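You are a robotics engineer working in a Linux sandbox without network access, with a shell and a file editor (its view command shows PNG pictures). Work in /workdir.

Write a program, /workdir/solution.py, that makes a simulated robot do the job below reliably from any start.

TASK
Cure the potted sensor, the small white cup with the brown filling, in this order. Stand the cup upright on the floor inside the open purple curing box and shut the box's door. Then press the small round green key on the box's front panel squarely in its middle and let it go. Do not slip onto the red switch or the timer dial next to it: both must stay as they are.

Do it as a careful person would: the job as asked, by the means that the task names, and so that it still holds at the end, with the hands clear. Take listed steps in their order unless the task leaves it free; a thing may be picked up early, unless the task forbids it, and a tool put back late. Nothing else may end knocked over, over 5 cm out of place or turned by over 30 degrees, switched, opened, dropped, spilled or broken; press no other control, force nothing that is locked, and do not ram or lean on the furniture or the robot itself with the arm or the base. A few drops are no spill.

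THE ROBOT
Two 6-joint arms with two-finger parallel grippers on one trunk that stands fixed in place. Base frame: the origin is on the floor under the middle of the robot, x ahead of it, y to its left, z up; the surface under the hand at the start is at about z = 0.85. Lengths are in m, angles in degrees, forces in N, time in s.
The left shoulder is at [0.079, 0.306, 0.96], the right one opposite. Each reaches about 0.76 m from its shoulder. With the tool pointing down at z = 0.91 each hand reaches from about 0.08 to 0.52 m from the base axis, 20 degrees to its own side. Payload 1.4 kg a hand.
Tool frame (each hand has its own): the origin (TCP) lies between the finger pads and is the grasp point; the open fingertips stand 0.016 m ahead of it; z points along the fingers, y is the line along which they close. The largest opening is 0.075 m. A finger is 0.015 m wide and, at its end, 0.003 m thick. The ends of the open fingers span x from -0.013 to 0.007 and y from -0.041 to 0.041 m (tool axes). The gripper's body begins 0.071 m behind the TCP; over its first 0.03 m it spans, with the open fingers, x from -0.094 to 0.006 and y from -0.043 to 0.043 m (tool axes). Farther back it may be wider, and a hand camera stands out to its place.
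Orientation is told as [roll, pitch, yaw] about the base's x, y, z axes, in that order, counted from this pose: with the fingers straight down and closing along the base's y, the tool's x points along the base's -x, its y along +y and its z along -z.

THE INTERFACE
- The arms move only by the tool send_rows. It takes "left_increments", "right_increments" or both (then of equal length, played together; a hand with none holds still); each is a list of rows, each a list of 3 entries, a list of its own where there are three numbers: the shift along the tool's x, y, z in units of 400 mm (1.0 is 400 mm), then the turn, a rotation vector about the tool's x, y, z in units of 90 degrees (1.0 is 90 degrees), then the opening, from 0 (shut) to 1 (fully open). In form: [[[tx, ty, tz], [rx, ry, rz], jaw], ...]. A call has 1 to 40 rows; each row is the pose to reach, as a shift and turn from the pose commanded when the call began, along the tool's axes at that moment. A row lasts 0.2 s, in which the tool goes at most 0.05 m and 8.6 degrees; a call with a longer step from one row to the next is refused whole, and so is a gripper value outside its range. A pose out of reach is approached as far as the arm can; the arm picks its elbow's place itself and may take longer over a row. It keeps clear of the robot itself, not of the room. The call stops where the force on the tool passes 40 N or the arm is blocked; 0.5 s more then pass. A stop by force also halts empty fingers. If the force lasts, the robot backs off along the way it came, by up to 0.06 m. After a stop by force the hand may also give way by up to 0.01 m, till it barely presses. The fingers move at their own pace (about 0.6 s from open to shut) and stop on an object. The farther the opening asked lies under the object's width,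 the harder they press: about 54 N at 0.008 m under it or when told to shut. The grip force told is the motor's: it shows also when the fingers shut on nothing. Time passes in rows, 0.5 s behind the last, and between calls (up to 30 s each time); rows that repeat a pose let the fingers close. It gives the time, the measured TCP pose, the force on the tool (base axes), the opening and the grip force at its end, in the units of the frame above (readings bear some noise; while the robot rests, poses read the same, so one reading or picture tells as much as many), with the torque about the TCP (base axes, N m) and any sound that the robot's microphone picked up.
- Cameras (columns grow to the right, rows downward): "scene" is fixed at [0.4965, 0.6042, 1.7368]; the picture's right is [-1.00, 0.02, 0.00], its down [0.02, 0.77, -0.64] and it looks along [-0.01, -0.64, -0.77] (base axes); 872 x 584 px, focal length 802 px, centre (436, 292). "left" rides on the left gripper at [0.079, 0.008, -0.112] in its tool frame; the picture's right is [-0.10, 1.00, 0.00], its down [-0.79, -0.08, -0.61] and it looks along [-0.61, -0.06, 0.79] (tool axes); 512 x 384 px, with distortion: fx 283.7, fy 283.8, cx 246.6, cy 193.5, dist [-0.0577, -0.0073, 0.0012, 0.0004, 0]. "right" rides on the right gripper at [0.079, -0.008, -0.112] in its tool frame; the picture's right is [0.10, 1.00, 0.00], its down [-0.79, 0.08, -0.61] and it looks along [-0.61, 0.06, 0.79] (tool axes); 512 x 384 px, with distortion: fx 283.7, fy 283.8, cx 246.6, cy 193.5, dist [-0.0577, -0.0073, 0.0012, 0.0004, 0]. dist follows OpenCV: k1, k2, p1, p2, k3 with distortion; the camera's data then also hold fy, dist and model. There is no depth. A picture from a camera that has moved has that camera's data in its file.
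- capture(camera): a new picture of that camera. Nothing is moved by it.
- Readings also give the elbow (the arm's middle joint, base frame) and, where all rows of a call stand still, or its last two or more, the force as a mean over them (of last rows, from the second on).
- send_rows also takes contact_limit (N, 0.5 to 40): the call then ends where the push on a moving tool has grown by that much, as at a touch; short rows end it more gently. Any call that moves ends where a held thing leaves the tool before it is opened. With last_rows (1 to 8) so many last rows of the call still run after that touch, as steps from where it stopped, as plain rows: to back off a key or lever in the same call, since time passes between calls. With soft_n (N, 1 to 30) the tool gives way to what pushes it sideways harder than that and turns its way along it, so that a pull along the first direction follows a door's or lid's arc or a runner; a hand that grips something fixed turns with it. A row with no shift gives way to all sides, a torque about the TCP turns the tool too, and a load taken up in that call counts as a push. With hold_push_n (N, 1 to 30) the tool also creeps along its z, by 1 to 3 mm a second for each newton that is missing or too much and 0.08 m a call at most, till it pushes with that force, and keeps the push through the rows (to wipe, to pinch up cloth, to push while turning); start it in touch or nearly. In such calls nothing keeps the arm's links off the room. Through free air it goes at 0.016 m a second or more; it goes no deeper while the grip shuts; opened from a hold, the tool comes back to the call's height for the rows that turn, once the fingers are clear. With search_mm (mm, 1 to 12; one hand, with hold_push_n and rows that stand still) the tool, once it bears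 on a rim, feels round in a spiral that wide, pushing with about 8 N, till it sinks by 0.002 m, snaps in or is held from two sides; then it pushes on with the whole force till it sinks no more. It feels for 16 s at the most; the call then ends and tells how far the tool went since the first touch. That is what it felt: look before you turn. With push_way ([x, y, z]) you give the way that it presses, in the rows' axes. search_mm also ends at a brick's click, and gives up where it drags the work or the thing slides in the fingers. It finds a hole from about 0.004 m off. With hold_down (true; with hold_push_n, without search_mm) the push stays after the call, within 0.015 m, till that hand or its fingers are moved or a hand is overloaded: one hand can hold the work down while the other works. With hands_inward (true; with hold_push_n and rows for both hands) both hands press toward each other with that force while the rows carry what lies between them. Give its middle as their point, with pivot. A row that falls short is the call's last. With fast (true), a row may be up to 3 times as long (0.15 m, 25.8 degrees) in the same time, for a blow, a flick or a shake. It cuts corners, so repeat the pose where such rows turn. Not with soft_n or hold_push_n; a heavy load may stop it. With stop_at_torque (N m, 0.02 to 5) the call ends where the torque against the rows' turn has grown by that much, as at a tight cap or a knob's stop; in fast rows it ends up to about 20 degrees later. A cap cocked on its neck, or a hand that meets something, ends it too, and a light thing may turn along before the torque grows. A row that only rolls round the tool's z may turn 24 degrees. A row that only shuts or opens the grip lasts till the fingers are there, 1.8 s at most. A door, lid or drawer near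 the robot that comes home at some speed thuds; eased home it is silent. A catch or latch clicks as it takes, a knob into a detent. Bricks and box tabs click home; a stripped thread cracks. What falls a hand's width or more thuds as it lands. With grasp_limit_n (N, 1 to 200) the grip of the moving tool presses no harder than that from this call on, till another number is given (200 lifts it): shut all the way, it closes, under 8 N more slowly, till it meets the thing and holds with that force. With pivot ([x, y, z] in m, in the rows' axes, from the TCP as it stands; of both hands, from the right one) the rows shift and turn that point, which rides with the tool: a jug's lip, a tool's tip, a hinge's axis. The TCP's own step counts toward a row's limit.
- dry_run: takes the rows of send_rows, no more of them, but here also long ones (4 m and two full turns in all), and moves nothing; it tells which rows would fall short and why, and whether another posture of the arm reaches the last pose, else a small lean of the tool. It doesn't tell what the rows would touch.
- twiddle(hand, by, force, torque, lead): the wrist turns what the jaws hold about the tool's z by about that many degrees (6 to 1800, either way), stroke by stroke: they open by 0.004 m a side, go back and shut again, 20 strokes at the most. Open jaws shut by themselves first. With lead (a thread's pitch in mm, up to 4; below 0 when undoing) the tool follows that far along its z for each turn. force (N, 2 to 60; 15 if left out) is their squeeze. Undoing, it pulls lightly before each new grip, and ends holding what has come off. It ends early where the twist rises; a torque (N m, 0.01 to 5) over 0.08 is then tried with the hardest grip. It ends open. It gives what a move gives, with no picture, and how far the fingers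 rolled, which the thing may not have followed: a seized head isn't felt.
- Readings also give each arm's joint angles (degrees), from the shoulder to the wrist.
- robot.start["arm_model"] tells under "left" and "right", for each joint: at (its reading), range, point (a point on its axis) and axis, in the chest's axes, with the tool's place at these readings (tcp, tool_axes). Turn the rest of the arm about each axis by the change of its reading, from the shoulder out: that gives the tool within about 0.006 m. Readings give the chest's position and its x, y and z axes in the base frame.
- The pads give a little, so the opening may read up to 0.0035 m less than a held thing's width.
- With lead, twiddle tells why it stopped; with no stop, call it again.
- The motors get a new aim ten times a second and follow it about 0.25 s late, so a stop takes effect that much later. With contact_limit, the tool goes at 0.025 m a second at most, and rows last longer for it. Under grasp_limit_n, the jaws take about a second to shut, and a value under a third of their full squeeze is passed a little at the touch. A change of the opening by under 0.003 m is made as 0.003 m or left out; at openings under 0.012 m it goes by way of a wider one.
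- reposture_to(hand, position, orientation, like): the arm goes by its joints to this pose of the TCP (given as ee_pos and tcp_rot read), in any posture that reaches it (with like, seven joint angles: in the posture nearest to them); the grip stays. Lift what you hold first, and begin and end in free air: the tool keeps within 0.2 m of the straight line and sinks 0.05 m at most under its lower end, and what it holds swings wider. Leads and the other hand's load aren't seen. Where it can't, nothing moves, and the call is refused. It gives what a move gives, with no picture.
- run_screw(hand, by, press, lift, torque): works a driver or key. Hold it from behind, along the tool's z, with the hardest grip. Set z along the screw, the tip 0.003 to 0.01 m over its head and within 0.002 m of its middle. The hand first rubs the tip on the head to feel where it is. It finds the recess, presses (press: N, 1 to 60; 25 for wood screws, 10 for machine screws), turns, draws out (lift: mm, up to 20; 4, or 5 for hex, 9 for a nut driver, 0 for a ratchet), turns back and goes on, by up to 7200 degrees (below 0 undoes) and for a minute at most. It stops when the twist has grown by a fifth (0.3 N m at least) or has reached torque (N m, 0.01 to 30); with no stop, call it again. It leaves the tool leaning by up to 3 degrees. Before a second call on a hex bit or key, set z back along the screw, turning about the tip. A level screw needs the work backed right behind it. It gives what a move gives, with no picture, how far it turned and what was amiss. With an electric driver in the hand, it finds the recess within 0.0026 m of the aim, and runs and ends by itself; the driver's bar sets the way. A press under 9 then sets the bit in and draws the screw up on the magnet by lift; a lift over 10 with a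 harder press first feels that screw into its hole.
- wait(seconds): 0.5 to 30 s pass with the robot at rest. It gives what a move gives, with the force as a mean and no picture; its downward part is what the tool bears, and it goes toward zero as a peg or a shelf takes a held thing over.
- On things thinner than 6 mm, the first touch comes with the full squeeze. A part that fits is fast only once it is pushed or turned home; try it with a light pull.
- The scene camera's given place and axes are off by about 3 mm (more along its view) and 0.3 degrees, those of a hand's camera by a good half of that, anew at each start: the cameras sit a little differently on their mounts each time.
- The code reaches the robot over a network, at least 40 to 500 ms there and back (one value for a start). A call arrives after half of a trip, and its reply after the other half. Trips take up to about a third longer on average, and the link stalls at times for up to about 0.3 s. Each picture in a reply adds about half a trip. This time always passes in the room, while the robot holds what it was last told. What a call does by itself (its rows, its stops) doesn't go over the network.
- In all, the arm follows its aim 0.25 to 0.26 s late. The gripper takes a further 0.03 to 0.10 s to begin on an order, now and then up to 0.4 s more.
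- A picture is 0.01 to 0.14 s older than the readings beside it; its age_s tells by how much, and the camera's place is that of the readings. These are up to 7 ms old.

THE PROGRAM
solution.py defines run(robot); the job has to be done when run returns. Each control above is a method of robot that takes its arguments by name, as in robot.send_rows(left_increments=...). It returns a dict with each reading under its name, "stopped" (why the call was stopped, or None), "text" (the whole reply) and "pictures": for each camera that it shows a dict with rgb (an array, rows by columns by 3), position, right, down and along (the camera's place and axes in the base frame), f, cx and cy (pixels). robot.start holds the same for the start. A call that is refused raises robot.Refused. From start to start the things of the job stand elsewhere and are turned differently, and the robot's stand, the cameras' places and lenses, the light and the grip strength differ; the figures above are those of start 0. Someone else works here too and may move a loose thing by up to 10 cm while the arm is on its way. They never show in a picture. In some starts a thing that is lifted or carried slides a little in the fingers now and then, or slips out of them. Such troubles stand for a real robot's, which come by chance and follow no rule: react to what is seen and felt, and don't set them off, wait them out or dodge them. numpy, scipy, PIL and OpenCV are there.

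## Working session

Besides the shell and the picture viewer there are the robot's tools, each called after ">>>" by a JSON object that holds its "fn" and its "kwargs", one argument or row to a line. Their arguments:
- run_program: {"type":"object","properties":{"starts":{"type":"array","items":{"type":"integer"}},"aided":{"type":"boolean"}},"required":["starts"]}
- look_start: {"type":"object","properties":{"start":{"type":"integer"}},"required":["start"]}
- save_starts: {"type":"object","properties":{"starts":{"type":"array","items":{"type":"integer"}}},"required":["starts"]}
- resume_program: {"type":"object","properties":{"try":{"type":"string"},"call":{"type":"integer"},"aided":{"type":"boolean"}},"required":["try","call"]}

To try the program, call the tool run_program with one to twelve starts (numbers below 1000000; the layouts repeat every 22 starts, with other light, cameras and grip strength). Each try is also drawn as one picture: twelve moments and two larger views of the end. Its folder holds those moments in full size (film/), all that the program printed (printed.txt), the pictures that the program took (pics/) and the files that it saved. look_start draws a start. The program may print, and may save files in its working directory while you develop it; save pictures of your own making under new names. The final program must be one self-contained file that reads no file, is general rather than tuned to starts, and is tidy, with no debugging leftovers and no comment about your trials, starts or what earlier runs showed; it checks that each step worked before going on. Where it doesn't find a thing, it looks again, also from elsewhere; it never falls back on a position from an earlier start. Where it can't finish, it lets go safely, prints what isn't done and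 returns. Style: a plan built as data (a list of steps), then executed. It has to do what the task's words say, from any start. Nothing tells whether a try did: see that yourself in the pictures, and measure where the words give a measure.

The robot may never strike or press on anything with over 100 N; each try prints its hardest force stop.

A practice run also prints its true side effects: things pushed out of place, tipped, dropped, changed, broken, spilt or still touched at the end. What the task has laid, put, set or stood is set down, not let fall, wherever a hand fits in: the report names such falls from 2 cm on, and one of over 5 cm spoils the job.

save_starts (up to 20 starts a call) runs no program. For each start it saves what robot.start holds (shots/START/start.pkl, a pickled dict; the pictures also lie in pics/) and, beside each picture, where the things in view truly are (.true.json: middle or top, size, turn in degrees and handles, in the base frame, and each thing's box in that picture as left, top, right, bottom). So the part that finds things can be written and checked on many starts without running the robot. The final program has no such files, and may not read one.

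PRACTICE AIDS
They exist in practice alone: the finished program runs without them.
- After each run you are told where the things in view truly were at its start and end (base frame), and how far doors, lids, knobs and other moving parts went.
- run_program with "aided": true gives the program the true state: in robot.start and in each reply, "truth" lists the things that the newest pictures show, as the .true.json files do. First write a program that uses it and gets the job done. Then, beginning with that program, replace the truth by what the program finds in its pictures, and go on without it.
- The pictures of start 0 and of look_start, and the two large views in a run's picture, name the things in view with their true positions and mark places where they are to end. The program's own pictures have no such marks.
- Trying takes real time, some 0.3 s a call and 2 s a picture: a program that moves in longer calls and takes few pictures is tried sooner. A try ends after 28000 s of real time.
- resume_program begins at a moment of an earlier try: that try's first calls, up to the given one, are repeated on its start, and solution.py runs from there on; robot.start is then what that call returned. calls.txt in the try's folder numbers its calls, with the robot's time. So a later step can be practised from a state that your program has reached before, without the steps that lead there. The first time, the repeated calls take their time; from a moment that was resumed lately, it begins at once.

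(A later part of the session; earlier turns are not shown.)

```bash
cd /workdir && cat mk.sh && wc -l src/* && cat src/a_head.py src/b_vision.py
```

```text
cd /workdir; cat src/a_head.py src/b_vision.py src/c_arm.py src/d_job.py > vis.py
if [ "$1" = final ]; then cp vis.py solution.py; else cat vis.py src/z_dev.py > solution.py; fi
python3 -c "import solution"
  195 src/a_head.py
  360 src/b_vision.py
  204 src/c_arm.py
  488 src/d_job.py
  114 src/z_dev.py
 1361 total
"""Cure the potted sensor: stand the cup in the curing box, shut the door, press the start key.

The scene camera finds the box and the cup. The hand cameras measure where a hand truly is against
the box, and where the cup and the key are against the hand. Lengths are in m, angles in degrees.
"""
from collections import Counter, namedtuple
from functools import lru_cache
from itertools import dropwhile, product

import cv2
import numpy as np
from scipy.ndimage import map_coordinates
from scipy.spatial.transform import Rotation

UP = np.array([0.0, 0.0, 1.0])
BENCH_HEIGHT = 0.85

# The curing box in its own frame: the origin lies on the bench under the door's hinge, x points
# into the box, y to the left and z up. A block is a pair of opposite corners.
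SILL, FLOOR = 0.018, 0.035
CASE = [
    ((SILL, -0.25, 0.009), (0.28, -0.001, FLOOR)),     # floor
    ((SILL, -0.25, 0.225), (0.28, -0.001, 0.239)),     # roof
    ((SILL, -0.015, 0.009), (0.28, -0.001, 0.239)),    # left wall
    ((0.238, -0.25, 0.009), (0.28, -0.001, 0.239)),    # back wall
    ((0.0, -0.359, 0.009), (0.28, -0.25, 0.239)),      # control column
]
CAVITY = ((SILL, -0.25, FLOOR), (0.238, -0.015, 0.225))
PANEL = ((-0.0002, -0.3543, 0.0142), (0.0, -0.2556, 0.234))
CONTROLS = [
    ((-0.024, -0.323, 0.11), (0.0, -0.287, 0.146)),    # timer dial
    ((-0.011, -0.338, 0.047), (0.0, -0.27, 0.077)),    # power switch and start key
]
DOOR_FRAME = [                                         # as it stands when shut
    ((0.0, -0.247, 0.0115), (0.0135, 0.001, 0.0485)),
    ((0.0, -0.247, 0.2025), (0.0135, 0.001, 0.2395)),
    ((0.0, -0.038, 0.0115), (0.0135, 0.001, 0.2395)),
    ((0.0, -0.247, 0.0115), (0.0135, -0.2025, 0.2395)),
]
WINDOW = ((0.001, -0.2025, 0.0485), (0.0125, -0.038, 0.2025))
HANDLE = ((-0.038, -0.228, 0.064), (0.0, -0.216, 0.176))
BENCH = ((-2.0, -2.0, -1.0), (2.0, 2.0, 0.0))
NEIGHBOURS = [                                         # the rest of the bench is taken to be in use
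    ((-0.12, 0.22, 0.0), (0.5, 1.5, 0.26)),
    ((-0.05, -1.5, 0.0), (0.5, -0.62, 0.14)),
]
KEY = np.array([-0.006, -0.327, 0.062])                # the middle of the key's face
KEY_RADIUS = 0.0092
SWITCH = np.array([-0.005, -0.28, 0.0626])
DISPLAY = ((-0.001, -0.349, 0.179), (-0.001, -0.261, 0.205))

CUP_HEIGHT, CUP_RIM, CUP_BORE, CUP_FOOT, CUP_FILLING = 0.045, 0.03, 0.0274, 0.0255, 0.024

# The hand in the tool frame.
FINGERTIP = np.array([0.0025, 0.0, 0.016])
FINGER_EDGE = np.array([(0.0026, 0.014), (0.004, 0.008), (0.0056, 0.0), (0.0074, -0.01),
                        (0.0105, -0.02), (0.0149, -0.03), (0.0227, -0.05), (0.0233, -0.06)])
FINGER_FACE = 0.007                                    # x of the face that the hand camera sees


class Trouble(Exception):
    """A step did not go as planned; it may be tried again."""


# ---------------------------------------------------------------------------------- geometry

def turn(axes, angles):
    return Rotation.from_euler(axes, angles, degrees=True).as_matrix()


def spin(vector):
    return Rotation.from_rotvec(vector, degrees=True).as_matrix()


def spin_of(matrix):
    return Rotation.from_matrix(matrix).as_rotvec(degrees=True)


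def unit(v):
    return v / np.linalg.norm(v, axis=-1, keepdims=True)


def bearing(v):
    return np.degrees(np.arctan2(v[1], v[0]))


def level(yaw):
    return turn("z", yaw)[:, 0]


TOOL_DOWN = np.diag([-1.0, 1.0, -1.0])


def aim(yaw, dip, roll=0.0):
    """Tool axes for fingers that point toward `yaw` and `dip` below the horizontal."""
    return turn("ZY", [yaw, dip - 90]) @ TOOL_DOWN @ turn("z", roll)


class Pose(namedtuple("Pose", "p R")):
    def outer(self, points):
        return np.asarray(points) @ self.R.T + self.p

    def inner(self, points):
        return (np.asarray(points) - self.p) @ self.R

    def shifted(self, shift):
        return Pose(self.p + shift, self.R)

    def times(self, other):
        return Pose(self.outer(other.p), self.R @ other.R)

    def inverse(self):
        return Pose(-self.p @ self.R, self.R.T)

    def between(self, goal, share):
        return Pose(self.p + share * (goal.p - self.p), self.R @ spin(share * spin_of(self.R.T @ goal.R)))

    def towards(self, goal, step, swing):
        """Poses on the straight way to `goal`, at most `step` and `swing` apart."""
        shift, twist = goal.p - self.p, spin_of(self.R.T @ goal.R)
        count = int(max(np.linalg.norm(shift) / step, np.linalg.norm(twist) / swing)) + 1
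        return [self.between(goal, row / count) for row in range(1, count + 1)]


def corners(block):
    return np.array(list(product(*zip(*block))))


def block_distance(points, blocks):
    """Signed distance from each point to the nearest block."""
    low, high = np.moveaxis(np.asarray(blocks), 1, 0)
    gap = np.maximum(low - points[..., None, :], points[..., None, :] - high)
    return (np.linalg.norm(np.maximum(gap, 0), axis=-1) + np.minimum(gap.max(-1), 0)).min(-1)


def block_hits(origin, rays, blocks):
    """For each ray and block, the multiple of the ray at which it enters (inf for a miss)."""
    ends = (np.asarray(blocks)[None] - origin) / (rays[:, None, None, :] + 1e-12)
    enter, leave = ends.min(2).max(2), ends.max(2).min(2)
    return np.where((enter < leave) & (enter > 0), enter, np.inf)


def block_edges(blocks, spacing=0.006):
    """Points along the longer edges of blocks, and the edges' directions."""
    points, ways = [], []
    for (low, high), axis, side, end in product(np.asarray(blocks), range(3), (0, 1), (0, 1)):
        count = int((high - low)[axis] / spacing)
        if count >= 3:
            share = np.zeros((count, 3))
            share[:, axis] = (np.arange(count) + 0.5) / count
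            share[:, (axis + 1) % 3], share[:, (axis + 2) % 3] = side, end
            points.append(low + share * (high - low))
            ways.append(np.tile(np.eye(3)[axis], (count, 1)))
    return np.vstack(points), np.vstack(ways)


class Box(namedtuple("Box", "pose door")):
    """The curing box: its frame and how far its door is open."""

    @property
    def yaw(self):
        return bearing(self.pose.R[:, 0])

    @property
    def door_pose(self):
        return Pose(self.pose.p, self.pose.R @ turn("z", -self.door))

    def first_hit(self, origin, rays):
        """Where each ray meets the box, and whether it is purple there (0.5: partly)."""
        groups = ((self.pose, CASE + [PANEL]), (self.door_pose, DOOR_FRAME + [WINDOW]))
        hits = np.hstack([block_hits(pose.inner(origin), rays @ pose.R, blocks)
                          for pose, blocks in groups])
        depth = hits.min(1)
        purple = np.array([1.0] * len(CASE) + [0.0] + [1.0] * len(DOOR_FRAME) + [0.0])[hits.argmin(1)]
        spots = self.pose.inner(origin + np.minimum(depth, 99)[:, None] * rays)
        inside = (block_distance(spots, [CAVITY]) < 0.001) & (spots[:, 0] > 0.04)
        return depth, np.where(inside, 0.5, purple) * np.isfinite(depth)


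def cup_ring(cup, radius, depth, angles):
    """Points round a cup, whose pose has its origin in the middle of the rim and z up its axis."""
    angles = np.radians(angles)
    return cup.outer(np.stack([radius * np.cos(angles), radius * np.sin(angles),
                               np.full(len(angles), -depth)], 1))


def cup_hull(cup):
    angles = np.arange(0, 360, 30)
    return np.vstack([cup_ring(cup, CUP_RIM, 0.0, angles), cup_ring(cup, CUP_FOOT, CUP_HEIGHT, angles)])


def lean(cup):
    return np.degrees(np.arccos(np.clip(cup.R[2, 2], -1, 1)))


# ------------------------------------------------------------------------------------ vision

PURPLE, LIGHT, GREEN, RED = range(4)                   # the maps of a picture that edges are sought in


class View:
    """A picture, with its camera's pose and the colour maps that things are found in."""

    def __init__(self, picture):
        axes = np.column_stack([picture[name] for name in ("right", "down", "along")])
        self.camera = Pose(np.array(picture["position"], float), Rotation.from_matrix(axes).as_matrix())
        self.lens = np.array([[picture["f"], 0, picture["cx"]],
                              [0, picture.get("fy", picture["f"]), picture["cy"]], [0, 0, 1.0]])
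        self.distortion = np.array(picture.get("dist", np.zeros(5)), float)
        rgb = cv2.GaussianBlur(picture["rgb"].astype(np.float32), (0, 0), 0.8)
        red, green, blue = np.moveaxis(rgb / (rgb.mean(2, keepdims=True) + 12), 2, 0)
        purple = np.minimum(0.2 * red + 0.8 * blue - green + 0.03, 0.14 + 2 * (red - green))
        self.maps = np.array([np.clip(purple / 0.18, 0, 1), 0.45 * np.sqrt(rgb.mean(2)),
                              np.maximum(rgb[..., 1] - rgb[..., [0, 2]].max(2), 0) / 30,
                              np.maximum(rgb[..., 0] - rgb[..., 1:].max(2), 0) / 60])
        self.brown = np.minimum(red - green, green - blue)
        self.hidden = np.zeros(rgb.shape[:2], np.uint8)
        self.placed = False                            # whether the box in it has placed the camera

    def project(self, points):
        x, y, z = np.moveaxis(self.camera.inner(points), -1, 0)
        u, v = x / np.maximum(z, 1e-3), y / np.maximum(z, 1e-3)
        k1, k2, p1, p2, k3 = self.distortion
        r = np.minimum(u * u + v * v, 2.0)
        bent = np.stack([u * k + 2 * p1 * u * v + p2 * (r + 2 * u * u),
                         v * k + 2 * p2 * u * v + p1 * (r + 2 * v * v)], -1)
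        return bent * np.diag(self.lens)[:2] + self.lens[:2, 2]

    def rays(self, pixels):
        flat = cv2.undistortPoints(np.array(pixels, float).reshape(-1, 1, 2), self.lens, self.distortion)
        return np.column_stack([flat[:, 0], np.ones(len(flat))]) @ self.camera.R.T

    def on_plane(self, pixels, point, normal=UP):
        rays = self.rays(pixels)
        return self.camera.p + rays * ((point - self.camera.p) @ normal / (rays @ normal))[:, None]

    def hide(self, points, margin=6):
        """Mark the part of the picture that a convex thing covers."""
        hull = cv2.convexHull(np.clip(self.project(points), -3000, 3000).astype(np.int32))
        cv2.fillConvexPoly(self.hidden, hull, 1)
        cv2.polylines(self.hidden, [hull], True, 1, 2 * margin)

    def shows(self, pixels):
        return sample(self.hidden, pixels, order=0, mode="constant", cval=1) == 0


def sample(image, pixels, order=1, mode="nearest", cval=0):
    return map_coordinates(image, [pixels[..., 1], pixels[..., 0]], order=order, mode=mode, cval=cval)


def blobs(mask, least):
    """The middles and areas of the connected parts of a mask, the largest first."""
    _, _, stats, middles = cv2.connectedComponentsWithStats(mask.astype(np.uint8))
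    areas = stats[1:, cv2.CC_STAT_AREA]
    return [(middles[1 + i], areas[i]) for i in np.argsort(-areas) if areas[i] >= least]


Fit = namedtuple("Fit", "found count share doubt")
Trace = namedtuple("Trace", "seen pixels along across contrast layers")
EITHER = 2


class Outline:
    """The edges of a thing, to be fitted to a picture.

    A subclass gives `thing(x)` for the unknowns x, `edges(thing, eye)` as points and directions, the
    `layers` (maps) that they show in, and `contrast(thing, eye)`: for each point +1 if the map rises
    toward direction x line of sight, -1 if it falls, EITHER if that is open, 0 if no edge shows there.
    """
    faintest, layers = 0.15, LIGHT

    def trace(self, view, x):
        thing, eye = self.thing(x), view.camera.p
        points, ways = self.edges(thing, eye)
        pixels, contrast = view.project(points), self.contrast(thing, eye)
        seen = np.flatnonzero((contrast != 0) & view.shows(pixels))
        along = unit(view.project(points[seen] + 1e-3 * ways[seen]) - pixels[seen])
        return Trace(seen, pixels[seen], along, along[:, ::-1] * [1, -1], contrast[seen],
                     np.broadcast_to(self.layers, len(points))[seen])

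    @staticmethod
    def rise(slope, contrast):
        return np.where(contrast == EITHER, np.abs(slope), slope * contrast)

    def align(self, view, trace, span, twists, scales):
        """The traced pixels, shifted, twisted and scaled to lie best on the picture's edges."""
        soft = [cv2.GaussianBlur(layer, (0, 0), 1.0 + span / 40) for layer in view.maps]
        down, right = (np.pad(slope * (view.hidden == 0), [(0, 0), (1, 1), (1, 1)])
                       for slope in np.gradient(soft, axis=(1, 2)))
        steps = np.arange(-span, span + 1, 1 + span // 15)
        shifts = np.array(list(product(steps, steps)))[:, None]
        middle, best = trace.pixels.mean(0), (-np.inf, trace.pixels)
        for twist, scale in product(twists, scales):
            moved = middle + scale * (trace.pixels - middle) @ turn("z", twist)[:2, :2] + shifts
            u, v = np.moveaxis(np.clip(np.rint(moved).astype(int) + 1, 0, np.array(down.shape[:0:-1]) - 1), -1, 0)
            slope = right[trace.layers, v, u] * trace.across[:, 0] + down[trace.layers, v, u] * trace.across[:, 1]
            score = np.tanh(1.5 * self.rise(slope, trace.contrast) / self.faintest).sum(1)
            if score.max() > best[0]:
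                best = score.max(), moved[score.argmax()]
        return best[1]

    def match(self, view, trace, reach):
        """The edge within `reach` pixels across each point, and whether there is one."""
        steps = np.arange(-reach - 1, reach + 1.1, 0.5)
        grid = (trace.pixels[:, None, None] + steps[:, None, None] * trace.across[:, None, None]
                + np.linspace(-3, 3, 5)[:, None] * trace.along[:, None, None])
        profile = np.zeros(grid.shape[:2])
        for layer in set(trace.layers):
            profile[trace.layers == layer] = sample(view.maps[layer], grid[trace.layers == layer]).mean(2)
        slope, steps = self.rise(profile[:, 4:] - profile[:, :-4], trace.contrast[:, None]), steps[2:-2]
        peak = (slope * (1 - 0.4 * np.abs(steps) / reach)).argmax(1)
        near = np.abs(steps - steps[peak][:, None]) <= 2
        top = (slope * near).max(1)
        weight = np.maximum(slope - 0.6 * top[:, None], 0) * near + 1e-9
        found = trace.pixels + trace.across * ((weight * steps).sum(1) / weight.sum(1))[:, None]
        return found, (top > self.faintest) & view.shows(found)

    def fit(self, view, spread, reaches, search=None):
        """Fit the unknowns, which are expected within `spread` of zero."""
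        spread, x = np.array(spread, float), np.zeros(len(spread))
        for reach in [0] * bool(search) + list(reaches):
            trace = self.trace(view, x)
            if len(trace.seen) < 12:
                return Fit(self.thing(x), 0, 0.0, spread)
            found, good = self.match(view, trace, reach) if reach else (self.align(view, trace, *search), True)
            nudged = [self.edges(self.thing(x + nudge), view.camera.p)[0][trace.seen]
                      for nudge in np.diag(spread / 100)]
            slopes = 100 * ((view.project(np.array(nudged)) - trace.pixels) * trace.across).sum(2).T
            gaps = ((found - trace.pixels) * trace.across).sum(1)
            misses = np.zeros(len(gaps))
            for _ in range(8):
                weights = 0.15 * good / (max(0.6, reach / 4) ** 2 + misses ** 2)
                knowledge = slopes.T @ (slopes * weights[:, None]) + np.eye(len(x))
                step = np.linalg.solve(knowledge, slopes.T @ (weights * gaps) - x / spread)
                misses = gaps - slopes @ step
            x = x + step * spread
        count = int((good & (np.abs(misses) < 1.3)).sum())
        return Fit(self.thing(x), count, count / len(gaps), spread * np.sqrt(np.diag(np.linalg.inv(knowledge))))


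def panel_mark(x, y, z):
    """Points and directions of a closed line that runs round a mark on the panel, through y and z."""
    points = np.column_stack([np.full(len(y), x), y, z])
    ahead = np.roll(points, -1, 0)
    return (points + ahead) / 2, unit(ahead - points)


class BoxOutline(Outline):
    """The box's purple parts, inner corners, key and switch. Unknown: shift, turn about `pivot`, door."""
    round_, square = np.radians(np.arange(0, 360, 15)), np.interp(np.arange(0, 4, 1 / 6), range(5), [-1, 1, 1, -1, -1])
    parts = [(PURPLE, block_edges(CASE + [PANEL])), (LIGHT, block_edges([CAVITY], 0.008)),
             (GREEN, panel_mark(KEY[0] + 0.002, KEY[1] + KEY_RADIUS * np.cos(round_), KEY[2] + KEY_RADIUS * np.sin(round_))),
             (RED, panel_mark(SWITCH[0], SWITCH[1] + 0.0085 * square, SWITCH[2] + 0.0132 * np.roll(square, 6)))]
    case = [np.vstack(lines) for lines in zip(*(lines for _, lines in parts))]
    frame = block_edges(DOOR_FRAME)
    layers = np.concatenate([np.full(len(lines[0]), layer) for layer, lines in parts + [(PURPLE, frame)]])

    def __init__(self, box, pivot):
        self.box, self.pivot = box, pivot

    def thing(self, x):
        twist = spin(x[3:6])
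        return Box(Pose(self.pivot + twist @ (self.box.pose.p - self.pivot) + x[:3], twist @ self.box.pose.R),
                   self.box.door + x[6])

    def edges(self, box, eye):
        parts = ((box.pose, self.case), (box.door_pose, self.frame))
        return (np.vstack([pose.outer(points) for pose, (points, _) in parts]),
                np.vstack([ways @ pose.R.T for pose, (_, ways) in parts]))

    def contrast(self, box, eye):
        points, ways = self.edges(box, eye)
        aside = 0.0012 * unit(np.cross(ways, points - eye))
        (depth, purple), (other_depth, other) = (box.first_hit(eye, points - eye + s * aside) for s in (1, -1))
        in_front = np.minimum(depth, other_depth) > 0.96
        facing = box.pose.inner(eye)[0] < -0.1
        inner = EITHER * (facing and box.door > 45) * (box.pose.inner(points)[:, 0] > 0.04)
        return np.choose(self.layers, [np.trunc(purple - other), inner, -1 * facing, -1 * facing]) * in_front


class CupOutline(Outline):
    """The rim, sides and foot of the cup. Unknown: shift and tilt."""
    faintest = 0.075
    angles, shares = np.arange(5.0, 360, 10), np.linspace(0.1, 0.9, 9)

    def __init__(self, cup):
        self.cup = cup

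    def thing(self, x):
        return Pose(self.cup.p + x[:3], self.cup.R @ spin([x[3], x[4], 0]))

    def edges(self, cup, eye):
        spot = cup.inner(eye)
        facing, points, ways = bearing(spot), [], []
        for radius, depth in ((CUP_RIM, 0.0), (CUP_BORE, 0.0), (CUP_FOOT, CUP_HEIGHT)):
            points.append(cup_ring(cup, radius, depth, facing + self.angles))
            ways.append(cup_ring(cup, 1.0, 0.0, facing + self.angles + 90) - cup.p)
        graze = self.graze(spot)
        for angle in (facing + graze, facing - graze):
            top, foot = cup_ring(cup, CUP_RIM, 0.0, [angle]), cup_ring(cup, CUP_FOOT, CUP_HEIGHT, [angle])
            points.append(top + self.shares[:, None] * (foot - top))
            ways.append(np.tile(unit(foot - top), (len(self.shares), 1)))
        return np.vstack(points), np.vstack(ways)

    @staticmethod
    def graze(spot):
        """How far round the cup its wall can be seen from a spot in its frame."""
        radius = CUP_RIM + (CUP_RIM - CUP_FOOT) * spot[2] / CUP_HEIGHT
        return np.degrees(np.arccos(np.clip(radius / np.hypot(*spot[:2]), -1, 1)))

    def contrast(self, cup, eye):
        spot = cup.inner(eye)
        slope = np.degrees(np.arctan2(spot[2], np.hypot(*spot[:2])))
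        near = np.minimum(self.angles, 360 - self.angles) < self.graze(spot)
        if slope < 2:
            rim, bore = EITHER * near, 0 * near
        elif slope < 13:
            rim, bore = EITHER * ~near, -1 * near
        else:
            rim, bore = np.ones(len(near)), -np.ones(len(near))
        return np.r_[rim, bore, EITHER * near, np.full(2 * len(self.shares), EITHER * (slope < 75))]


class FingerOutline(Outline):
    """The wedge of the shut fingers in their own camera. Unknown: shift in the tool frame."""
    heights = np.linspace(0.013, -0.058, 40)

    def __init__(self, tool):
        self.tool = tool
        width = np.interp(-self.heights, -FINGER_EDGE[:, 1], FINGER_EDGE[:, 0])
        sides = [np.column_stack([np.full(len(width), FINGER_FACE), s * width, self.heights]) for s in (1, -1)]
        self.points = np.vstack(sides + [[FINGER_FACE, y, 0.015] for y in (-0.001, 0.0, 0.001)])
        self.ways = unit(np.vstack([np.gradient(sides[0], axis=0), -np.gradient(sides[1], axis=0)]
                                   + [[0, 1, 0]] * 3))

    def thing(self, x):
        return x

    def edges(self, shift, eye):
        return self.tool.outer(self.points + shift), self.ways @ self.tool.R.T

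    def contrast(self, shift, eye):
        return np.full(len(self.points), EITHER)


def picture_grid(view, step):
    rows, columns = view.hidden.shape
    return np.array(list(product(range(step // 2, columns, step), range(step // 2, rows, step))), float)


def door_angle(view, box):
    """The angle at which the door covers the most purple and the least else."""
    grid = picture_grid(view, 4)
    sweep = view.project(box.pose.outer(corners(((-0.25, -0.25, 0.0), (0.03, 0.09, 0.24)))))
    grid = grid[np.all((grid > sweep.min(0)) & (grid < sweep.max(0)), 1)]
    rays, vote = view.rays(grid), sample(view.maps[PURPLE], grid) - 0.3
    angles = np.arange(0.0, 112, 4)
    return max(angles, key=lambda angle: Box(box.pose, angle).first_hit(view.camera.p, rays)[1] @ vote)


def refit_box(view, box, spread, search=None):
    outline = BoxOutline(box, box.pose.outer([0.1, -0.18, 0.12]))
    return outline.fit(view, spread, (10, 6, 4, 3, 2), search)


def find_box(view):
    """The box in a picture that shows most of it, or None."""
    grid = picture_grid(view, 12)
    rays, purple = view.rays(grid), sample(view.maps[PURPLE], grid, order=0) > 0.5
    if purple.sum() < 30:
        return None
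    height = (BENCH_HEIGHT + 0.15) * UP
    middle = view.on_plane(np.median(grid[purple], 0), height)[0]
    guesses = []
    for yaw in bearing(middle) + np.arange(-80, 81, 10):
        pose = Pose(middle - turn("z", yaw) @ [0.1, -0.16, 0.15], turn("z", yaw))
        for _ in range(3):
            drawn = Box(pose, 90.0).first_hit(view.camera.p, rays)[1] > 0
            if drawn.any():
                pose = pose.shifted(middle - view.on_plane(np.median(grid[drawn], 0), height)[0])
        guesses.append(((drawn & purple).sum() / (drawn | purple).sum(), Box(pose, 90.0)))
    guesses.sort(key=lambda guess: -guess[0])
    fits = [refit_box(view, box, [0.05, 0.05, 0.002, 0.05, 0.05, 15, 5], (30, [0], [1])) for _, box in guesses[:4]]
    box = max(fits, key=lambda fit: fit.count).found
    box = Box(Pose(box.pose.p * [1, 1, 0] + BENCH_HEIGHT * UP, turn("z", box.yaw)), door_angle(view, box))
    fit = refit_box(view, box, [0.02, 0.02, 0.001, 0.01, 0.01, 5, 5])
    if fit.count < 150 or fit.share < 0.4:
        return None
    middle = fit.found.pose.outer([0.1, -0.18, 0.12])
    middle = view.on_plane(view.project(middle), (BENCH_HEIGHT + 0.12) * UP)[0]
    axes = turn("z", fit.found.yaw)
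    return Box(Pose(middle - axes @ [0.1, -0.18, 0.12], axes), fit.found.door)


def fit_cup(view, cup, slack, tilt):
    """The cup within about `slack` of where it is expected, and `tilt` of that attitude."""
    distance = np.linalg.norm(cup.p - view.camera.p)
    span, stretch = int(view.lens[0, 0] * slack / distance) + 2, slack / distance
    scales = 1 + np.linspace(-stretch, stretch, 2 * int(stretch / 0.03) + 1) * (stretch > 0.03)
    twists = np.arange(-1, 2) * tilt if tilt > 1 else [0]
    return CupOutline(cup).fit(view, [slack] * 3 + [tilt] * 2, (3, 2, 2, 1.5), (span, twists, scales))


def filling_share(view, cup):
    """How much of the filling that should show from here is brown."""
    spots = np.vstack([cup_ring(cup, radius, CUP_HEIGHT - CUP_FILLING, np.arange(0, 360, 15))
                       for radius in (0.008, 0.015, 0.021)])
    pixels = view.project(spots)
    in_sight = np.linalg.norm(view.on_plane(pixels, cup.p, cup.R[:, 2]) - cup.p, axis=1) < CUP_BORE - 0.002
    return (sample(view.brown, pixels[in_sight]) > 0.15).mean() if in_sight.any() else 0.0


def spot_cups(view, wanted):
    """Rough poses of cups, on the bench or the box's floor, whose filling would show as a brown patch."""
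    cups = []
    for (pixel, area), base in product(blobs((view.brown > 0.17) & (view.hidden == 0), 8)[:40], (0.0, FLOOR)):
        spot = view.on_plane(pixel, (BENCH_HEIGHT + base + CUP_FILLING) * UP)[0]
        sight = spot - view.camera.p
        size = area * (view.camera.inner(spot)[2] / view.lens[0, 0]) ** 2
        if sight[2] < 0 and 4e-5 < size < 2.6e-3:
            masked = min((CUP_HEIGHT - CUP_FILLING) / -sight[2] * np.hypot(*sight[:2]), 2 * CUP_BORE)
            spot = spot - level(bearing(sight)) * masked / 2 + (CUP_HEIGHT - CUP_FILLING) * UP
            if wanted(spot):
                cups.append(Pose(spot, np.eye(3)))
    return cups


def find_cup(view, wanted, slack, tilt):
    """The white cup with the brown filling, seen from above, or None."""
    fits = [fit_cup(view, cup, slack, tilt) for cup in spot_cups(view, wanted)]
    fits = [fit for fit in fits if fit.share > 0.65 and fit.count > 55 and filling_share(view, fit.found) > 0.4]
    return max(fits, key=lambda fit: fit.count).found if fits else None


def find_key(view, box):
    """The middle of the green key's face, or None."""
    expected = box.pose.outer(KEY)
    for pixel, area in blobs(view.maps[GREEN] > 0.4, 40):
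        spot = view.on_plane(pixel, box.pose.outer(KEY * [0.5, 1, 1]), box.pose.R[:, 0])[0]
        spot = spot + box.pose.R[:, 0] * KEY[0] / 2
        if np.linalg.norm(spot - expected) < 0.008:
            return spot
    return None


def read_display(view, box):
    """Which spots of the display are lit; NaN where it can't be seen."""
    (x, right, low), (_, left, high) = DISPLAY
    spots = [(x, y, z) for z in np.linspace(low, high, 8) for y in np.linspace(left, right, 24)]
    pixels = view.project(box.pose.outer(spots))
    lit = cv2.GaussianBlur((view.maps[GREEN] > 0.5).astype(np.float32), (0, 0), 1.5)
    return np.where(view.shows(pixels), sample(lit, pixels), np.nan)
```

```bash
cd /workdir && cat src/c_arm.py src/z_dev.py
```

```text
# -------------------------------------------------------------------------------------- arms

UPPER_ARM, FOREARM, WRIST_LINK, SHOULDER_OFFSET = 0.264, 0.2522, 0.0741, 0.02
WRIST = np.array([-0.0444, 0.0, -0.1662])              # in the tool frame
# The joints: heading, slope of the upper arm, bend of the elbow, the wrist's pitch, yaw and roll.
JOINT_RANGE = np.array([(-100, -20, 16, -70, -84, -114), (100, 165, 155, 98, 84, 114)])
FRICTION = np.array([0.2, 0.68, 0.45, 0.48, 0.32, 0.28])   # how far each joint trails its aim
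FLAW_SPREAD = np.array([1.0, 1.0, 1.0, 2.0, 2.0, 2.0, 0.006, 0.006, 0.004])
GRIP_FORCE = 12


def joint_angles(shoulder, tool):
    """The joints that put the tool there; the bend is 0 if that is out of reach."""
    wrist = tool.outer(WRIST) - shoulder
    heading = bearing(wrist)
    x, y, z = (turn("z", -heading) @ tool.R).T
    slope = np.arctan2(z[2], z[0])
    above = np.array([-np.sin(slope), 0, np.cos(slope)])
    out = np.hypot(*wrist[:2]) - WRIST_LINK * np.cos(slope) - SHOULDER_OFFSET
    up = wrist[2] - WRIST_LINK * np.sin(slope)
    bend = np.arccos(np.clip((out ** 2 + up ** 2 - UPPER_ARM ** 2 - FOREARM ** 2) / (2 * UPPER_ARM * FOREARM), -1, 1))
    lift = np.arctan2(up, out) + np.arctan2(FOREARM * np.sin(bend), UPPER_ARM + FOREARM * np.cos(bend))
    return np.r_[heading, np.degrees([lift, bend, lift - bend - slope, np.arcsin(z[1]),
                                      np.arctan2(y @ above, -x @ above)])]


def skeleton(shoulder, joints):
    """Shoulder, elbow, end of the forearm and wrist, and the axes of the wrist's link."""
    heading, lift, bend, pitch = joints[:4]
    slopes = np.array([0, lift, lift - bend, lift - bend - pitch])
    links = np.outer(np.cos(np.radians(slopes)), level(heading)) + np.outer(np.sin(np.radians(slopes)), UP)
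    lengths = np.array([SHOULDER_OFFSET, UPPER_ARM, FOREARM, WRIST_LINK])
    return shoulder + np.cumsum(links * lengths[:, None], 0), turn("ZY", [heading, -slopes[3]])


def tool_pose(shoulder, joints):
    points, link = skeleton(shoulder, joints)
    axes = link @ turn("ZYZ", [joints[4], 90, joints[5]])
    return Pose(points[3] - axes @ WRIST, axes)


def finger_points(opening, side):
    """Points over the back of a finger, in the tool frame."""
    return np.array([(x, side * (opening / 2 + thickness), z) for thickness, z in FINGER_EDGE
                     for x in np.linspace(FINGER_FACE, np.interp(z, [-0.06, 0.014], [-0.09, -0.001]), 4)])


@lru_cache
def hand_balls(opening):
    """Middles and radii of balls that mark the hand's outside, in the tool frame."""
    body = [(x, y, z) for x in np.linspace(-0.094, 0.006, 5) for y in (-0.045, 0.045) for z in (-0.071, -0.1)]
    body += [(x, y, z) for x in (-0.094, 0.006) for y in (-0.022, 0, 0.022) for z in (-0.071, -0.1)]
    parts = [(finger_points(opening, 1), 0.0), (finger_points(opening, -1), 0.0), (body, 0.0),
             ([(-0.044, 0, z) for z in (-0.11, -0.14, -0.17)], 0.032),
             ([(0.082, y, -0.117) for y in (-0.008, 0.008)], 0.016), ([(0.04, 0, -0.125)], 0.014)]
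    return (np.vstack([points for points, _ in parts]),
            np.concatenate([np.full(len(points), radius) for points, radius in parts]))


class Arm:
    """One arm. Poses are true ones: what the cameras have shown of the arm's flaws is allowed for."""

    def __init__(self, robot, side):
        self.robot, self.side = robot, side
        self.outward = 1 if side == "left" else -1
        self.shoulder = np.array(robot.start["chest position"]) + [0.06, 0.3 * self.outward, 0]
        self.flaws = np.zeros(len(FLAW_SPREAD))        # offsets of the joints and of the shoulder
        self.lens_shift = np.zeros(3)                  # of the hand camera, in the tool frame
        self.lags, self.lead = np.array([-FRICTION, FRICTION]), np.zeros(6)
        self.jaw, self.held, self.clicked = 1.0, None, False   # held: the cup's pose in the tool frame
        self.note(robot.start)
        self.command, self.in_step = self.read, False

    def note(self, reply):
        self.read = Pose(np.array(reply[self.side + "_ee_pos"]), turn("xyz", reply[self.side + "_tcp_rot"]) @ TOOL_DOWN)
        self.joints = joint_angles(self.shoulder, self.read)
        self.readings = reply[self.side + "_joint angles"]
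        self.opening, self.force = reply[self.side + "_opening"], np.array(reply[self.side + "_ft_force"])
        self.clicked |= "click" in str(reply.get("heard"))

    def flawed(self, flaws):
        return tool_pose(self.shoulder + flaws[6:], self.joints + flaws[:6])

    @property
    def tool(self):
        return self.flawed(self.flaws)

    def joints_for(self, tool):
        return joint_angles(self.shoulder + self.flaws[6:], tool) - self.flaws[:6]

    def learn(self, tool):
        """Take the least change of the flaws that explains the tool being seen at this pose."""
        def miss(flaws):
            guess = self.flawed(flaws)
            return np.r_[tool.p - guess.p, spin_of(tool.R @ guess.R.T)]

        for _ in range(2):
            base = miss(self.flaws)
            slopes = np.column_stack([base - miss(self.flaws + nudge) for nudge in np.diag(FLAW_SPREAD / 10)])
            self.flaws = self.flaws + FLAW_SPREAD / 10 * np.linalg.lstsq(slopes, base, rcond=None)[0]

    def heading(self, point):
        return bearing(point - self.shoulder)

    def tucked(self, heading, reach=0.22, height=1.05, dip=62):
        return Pose(self.shoulder * [1, 1, 0] + reach * level(heading) + height * UP, aim(heading, dip))

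    @property
    def rest(self):
        return self.tucked(45 * self.outward)

    @property
    def rests(self):
        return np.linalg.norm(self.tool.p - self.rest.p) < 0.04

    def clearance(self, tool, box, opening, others=()):
        """The least gap between the arm, with its tool there, and the room; -1 if it can't get there."""
        joints = self.joints_for(tool)
        if np.any(joints < JOINT_RANGE[0]) or np.any(joints > JOINT_RANGE[1]):
            return -1.0
        (shoulder, elbow, knuckle, wrist), link = skeleton(self.shoulder + self.flaws[6:], joints + self.flaws[:6])
        limbs = np.vstack([np.linspace(shoulder, elbow, 6), np.linspace(elbow, knuckle, 10),
                           [(knuckle + wrist) / 2, wrist + 0.03 * link[:, 2], wrist + 0.06 * link[:, 2]]])
        points, radii = hand_balls(round(opening, 3))
        points, radii = np.vstack([tool.outer(points), limbs]), np.r_[radii, np.full(len(limbs), 0.032)]
        gaps = np.minimum(block_distance(box.pose.inner(points), CASE + CONTROLS + NEIGHBOURS + [BENCH, *others]),
                          block_distance(box.door_pose.inner(points), DOOR_FRAME + [WINDOW, HANDLE]))
        return (gaps - radii).min()

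    def send(self, commands, **options):
        for first in range(0, len(commands), 40):
            part, start = commands[first:first + 40], self.command
            rows = [[list(start.inner(pose.p) / 0.4), list(spin_of(start.R.T @ pose.R) / 90), self.jaw]
                    for pose in part]
            reply = self.robot.send_rows(**{self.side + "_increments": rows}, **options)
            self.note(reply)
            self.command = part[-1]
            if reply["stopped"]:
                self.command, self.lead, self.in_step = self.read, np.zeros(6), False
                raise Trouble(f"the {self.side} arm was stopped: {reply['stopped']}")

    def get_in_step(self):
        """After a stop the arm's aim is unknown: set it anew, in free air."""
        if not self.in_step:
            pose = self.read
            angles = Rotation.from_matrix(pose.R @ TOOL_DOWN).as_euler("xyz", degrees=True)
            self.note(self.robot.reposture_to(hand=self.side, position=list(pose.p), orientation=list(angles),
                                              like=self.readings))
            self.command, self.lead, self.in_step = pose, np.zeros(6), True

    def follow(self, poses, touching=False):
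        """Lead the tool through the poses, aiming each joint ahead by as much as it trails."""
        commands, last = [self.command], self.joints
        for pose in poses:
            joints = self.joints_for(pose)
            self.lead, last = np.clip(self.lead + 10 * (joints - last), *self.lags), joints
            commands += commands[-1].towards(tool_pose(self.shoulder, joints + self.lead), 0.045, 8)
        self.send(commands[1:])
        if not touching:
            lag = joint_angles(self.shoulder, self.command) - self.joints
            sure = np.clip(lag, np.outer([-3.5, 0.0], FRICTION), np.outer([0.0, 3.5], FRICTION))
            self.lags = np.sort(np.where(self.lead == self.lags, sure, self.lags), 0)
            self.lead = np.clip(lag, *self.lags)

    def go(self, goal, step=0.03, within=0.01, touching=False):
        """Move straight to a pose, easing into it so that no joint overshoots, and correct what is left."""
        way = [self.tool] + self.tool.towards(goal, step, 6)
        self.follow(way[1:-1] + [way[-2].between(goal, share) for share in (0.55, 0.82, 0.94, 1.0)], touching)
        for _ in range(0 if touching else 3):
            if np.linalg.norm(self.tool.p - goal.p) > within:
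                self.follow([goal])

    def set_jaw(self, jaw):
        if jaw != self.jaw:
            self.jaw = jaw
            self.send([self.command] * 6, grasp_limit_n=GRIP_FORCE)

    @property
    def grips_cup(self):
        return self.jaw == 0 and 0.048 < self.opening < 0.066

    def view(self):
        view, tool = View(self.robot.capture(camera=self.side)["pictures"][self.side]), self.tool
        view.camera = tool.times(self.read.inverse().times(view.camera).shifted(self.lens_shift))
        return view

    def place_lens(self):
        """Measure where the camera sits on the hand, by the shut fingers that it sees."""
        fingers = FingerOutline(self.tool).fit(self.view(), [0.002] * 3, (8, 5, 3, 2, 2))
        if fingers.share > 0.6:
            self.lens_shift = self.lens_shift - fingers.found

    def hide_hand(self, view):
        """Mark what the hand and its load hide in a picture from its camera."""
        tool = self.tool
        for side in (1, -1):
            back = finger_points(self.opening, side)
            inner = back * [1, 0, 1] + [0, side * self.opening / 2, 0]
            view.hide(tool.outer(np.vstack([back, inner])), 7)
        view.hide(tool.outer(corners(((-0.094, -0.05, -0.1), (0.008, 0.05, -0.058)))))
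        if self.held:
            view.hide(cup_hull(tool.times(self.held)), 8)




# ---- development logging (not part of the program)
import pickle as _pk, traceback as _tb, time as _time
np.set_printoptions(precision=1, suppress=True, linewidth=200)
_N = [0]; _JOB = [None]; _LAST = [None]; _KEEP = []
def _log(*a):
    with open("log.txt", "a") as f: print(*a, file=f)
def _bx(p):
    j = _JOB[0]
    return (j.box.pose.inner(p) if j and j.box else p) * 1e3
_vi = View.__init__
def _view_init(self, picture):
    _vi(self, picture); self.rgb = picture["rgb"]; _N[0] += 1; self.n = _N[0]; self.k = 0; self.pic = picture
View.__init__ = _view_init
_fit = Outline.fit
def _dfit(self, view, spread, reaches, search=None):
    r = _fit(self, view, spread, reaches, search)
    kind = type(self).__name__[:3]
    scene = view.rgb.shape[1] > 600
    if kind == "Box":
        if scene: txt = "p %s yaw %.1f door %.1f" % (r.found.pose.p * 1e3, r.found.yaw, r.found.door)
        else:
            C = self.box.pose.times(r.found.pose.inverse())
            txt = "shift %s rot %s door %.1f doubt %s" % ((C.outer(self.pivot) - self.pivot) @ self.box.pose.R * 1e3, spin_of(C.R) @ self.box.pose.R, r.found.door, r.doubt * [1e3, 1e3, 1e3, 1, 1, 1, 1])
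    elif kind == "Cup": txt = "at %s moved %s lean %.1f doubt %s" % (_bx(r.found.p), (r.found.p - self.cup.p) * 1e3, lean(r.found), r.doubt * [1e3, 1e3, 1e3, 1, 1])
    else: txt = "shift %s doubt %s" % (r.found * 1e3, r.doubt * 1e3)
    if not scene or r.share > 0.6: _log("  fit", view.n, "scene" if scene else "", kind, r.count, "%.2f" % r.share, txt)
    if not scene and (kind != "Cup" or r.share > 0.4 or not hasattr(view, "cupd")):
        view.cupd = 1
        if not hasattr(view, "im"): view.im = (255 * (view.rgb / 255) ** 0.7).astype(np.uint8)
        pts = self.edges(r.found, view.camera.p)[0][self.contrast(r.found, view.camera.p) != 0]
        px = view.project(pts); px = px[view.shows(px)]
        for u in px: cv2.circle(view.im, tuple(int(c) for c in np.rint(u)), 1, {"Box": (255, 255, 0), "Cup": (255, 0, 0), "Fin": (0, 255, 255)}[kind], -1)
        cv2.putText(view.im, str(view.n), (5, 20), 0, 0.7, (255, 255, 0), 2)
        cv2.imwrite("o%03d.jpg" % view.n, view.im[:, :, ::-1])
    return r
Outline.fit = _dfit
_av = Arm.view
def _dview(self):
    v = _av(self)
    j = _JOB[0]
    _KEEP.append(dict(n=v.n, side=self.side, pic=v.pic, read=tuple(self.read), opening=self.opening, flaws=self.flaws.copy(), lens=self.lens_shift.copy(),
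                      held=self.held and tuple(self.held), box=j.box and (tuple(j.box.pose), j.box.door), cup=j.cup and tuple(j.cup), truth=_LAST[0], lead=self.lead.copy()))
    return v
Arm.view = _dview
_fo = Arm.follow
def _dfollow(self, poses, touching=False):
    _TOUCH[0] = touching
    try: _fo(self, poses, touching)
    finally:
        t = self.tool
        _log(" ", self.side[0], "T" if touching else "-", len(poses), "to", _bx(poses[-1].p), "err", (t.p - poses[-1].p) * 1e3, "%.1f" % np.linalg.norm(spin_of(t.R @ poses[-1].R.T)), "F", self.force, "o %.1f" % (self.opening * 1e3), "bend %.0f" % self.joints[2], "CLICK" if self.clicked else "")
Arm.follow = _dfollow
_MOVES = []
_se = Arm.send
def _dsend(self, commands, **o):
    before = self.joints.copy(); c0 = joint_angles(self.shoulder, self.command)
    try: _se(self, commands, **o)
    finally: _MOVES.append(dict(side=self.side, before=before, after=self.joints.copy(), cmds=np.array([c0] + [joint_angles(self.shoulder, c) for c in commands]), held=bool(self.held), lead=self.lead.copy(), lags=self.lags.copy(), step=self.in_step, touch=_TOUCH[0]))
Arm.send = _dsend
_TOUCH = [False]
_le = Arm.learn
def _dlearn(self, tool):
    _le(self, tool); _log("     flaws", self.flaws * ([1] * 6 + [1e3] * 3), "tool", _bx(tool.p))
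Arm.learn = _dlearn
def _wrap(name):
    f = getattr(Job, name)
    def g(self, *a, **k):
        _JOB[0] = self; _log(name, "t=%.0f" % _R[0].clock)
        r = f(self, *a, **k)
        if name == "plan_loading": _log("   ->", r.arm.side, np.round(r[1:], 3).tolist())
        if name == "watch_cup" and a[0].held: _log("   held", a[0].held.p * 1e3, "lean %.1f" % lean(a[0].tool.times(a[0].held)))
        return r
    setattr(Job, name, g); return f, g
_M = dict(_wrap(n) for n in "survey fetch_cup load_cup shut_door press_key clear_hands take_bearings search_cup sight_cup grasp watch_cup set_down plan_loading push_until_click measure_door let_go recover nudge_cup".split() if hasattr(Job, n))
PLAN = [s._replace(do=_M.get(s.do, s.do)) for s in PLAN]
_ti = Trouble.__init__
def _dti(self, *a):
    _ti(self, *a); _log("TROUBLE", *a)
Trouble.__init__ = _dti
_rd = read_display
def read_display(view, box):
    r = _rd(view, box)
    _log("   display", "%.2f" % np.isnan(r).mean(), "%.3f" % np.nanmean(r), "change %.3f" % np.nanmean(np.abs(r - _DISP[0])) if _DISP else ""); _DISP[:] = [r]
    return r
_DISP = []
_fk = find_key
def find_key(view, box):
    r = _fk(view, box); _log("   key", None if r is None else _bx(r)); return r
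_R = [None]
class _Spy:
    def __init__(s, r): s.r = r; s.start = r.start; s.Refused = r.Refused; s.clock = 0; s.calls = 0
    def __getattr__(s, name):
        f = getattr(s.r, name)
        def g(**k):
            s.calls += 1
            r = f(**k); s.clock = r.get("clock", s.clock)
            if r.get("heard"): _log("     heard", r["heard"], "call", s.calls)
            if name == "capture" and "truth" in r:
                T = {t["name"]: t for t in r["truth"]}; _LAST[0] = T
                c, d = T.get("potted sensor cup"), T.get("curing box door")
                if d: s.o = np.array(d["pivot"])
                if "curing box start key" in T: s.yaw = bearing(T["curing box start key"]["axis"])
                if c and hasattr(s, "o") and hasattr(s, "yaw"): _log("     TRUE cup", (np.array(c["centre"]) - s.o) @ turn("z", s.yaw) * 1e3 + [0, 0, 22.5], "tilt", c["tilt"], "door", d and d["now"])
            return r
        return g
_run = run
def run(robot):
    _R[0] = _Spy(robot); t = _time.time()
    try: _run(_R[0])
    except Exception: _log(_tb.format_exc()); print(_tb.format_exc()[-400:])
    finally:
        _pk.dump(_KEEP, open("views.pkl", "wb")); _pk.dump(_MOVES, open("moves.pkl", "wb")); _log("END clock %.0f real %.0f calls %d" % (_R[0].clock, _time.time() - t, _R[0].calls))
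```

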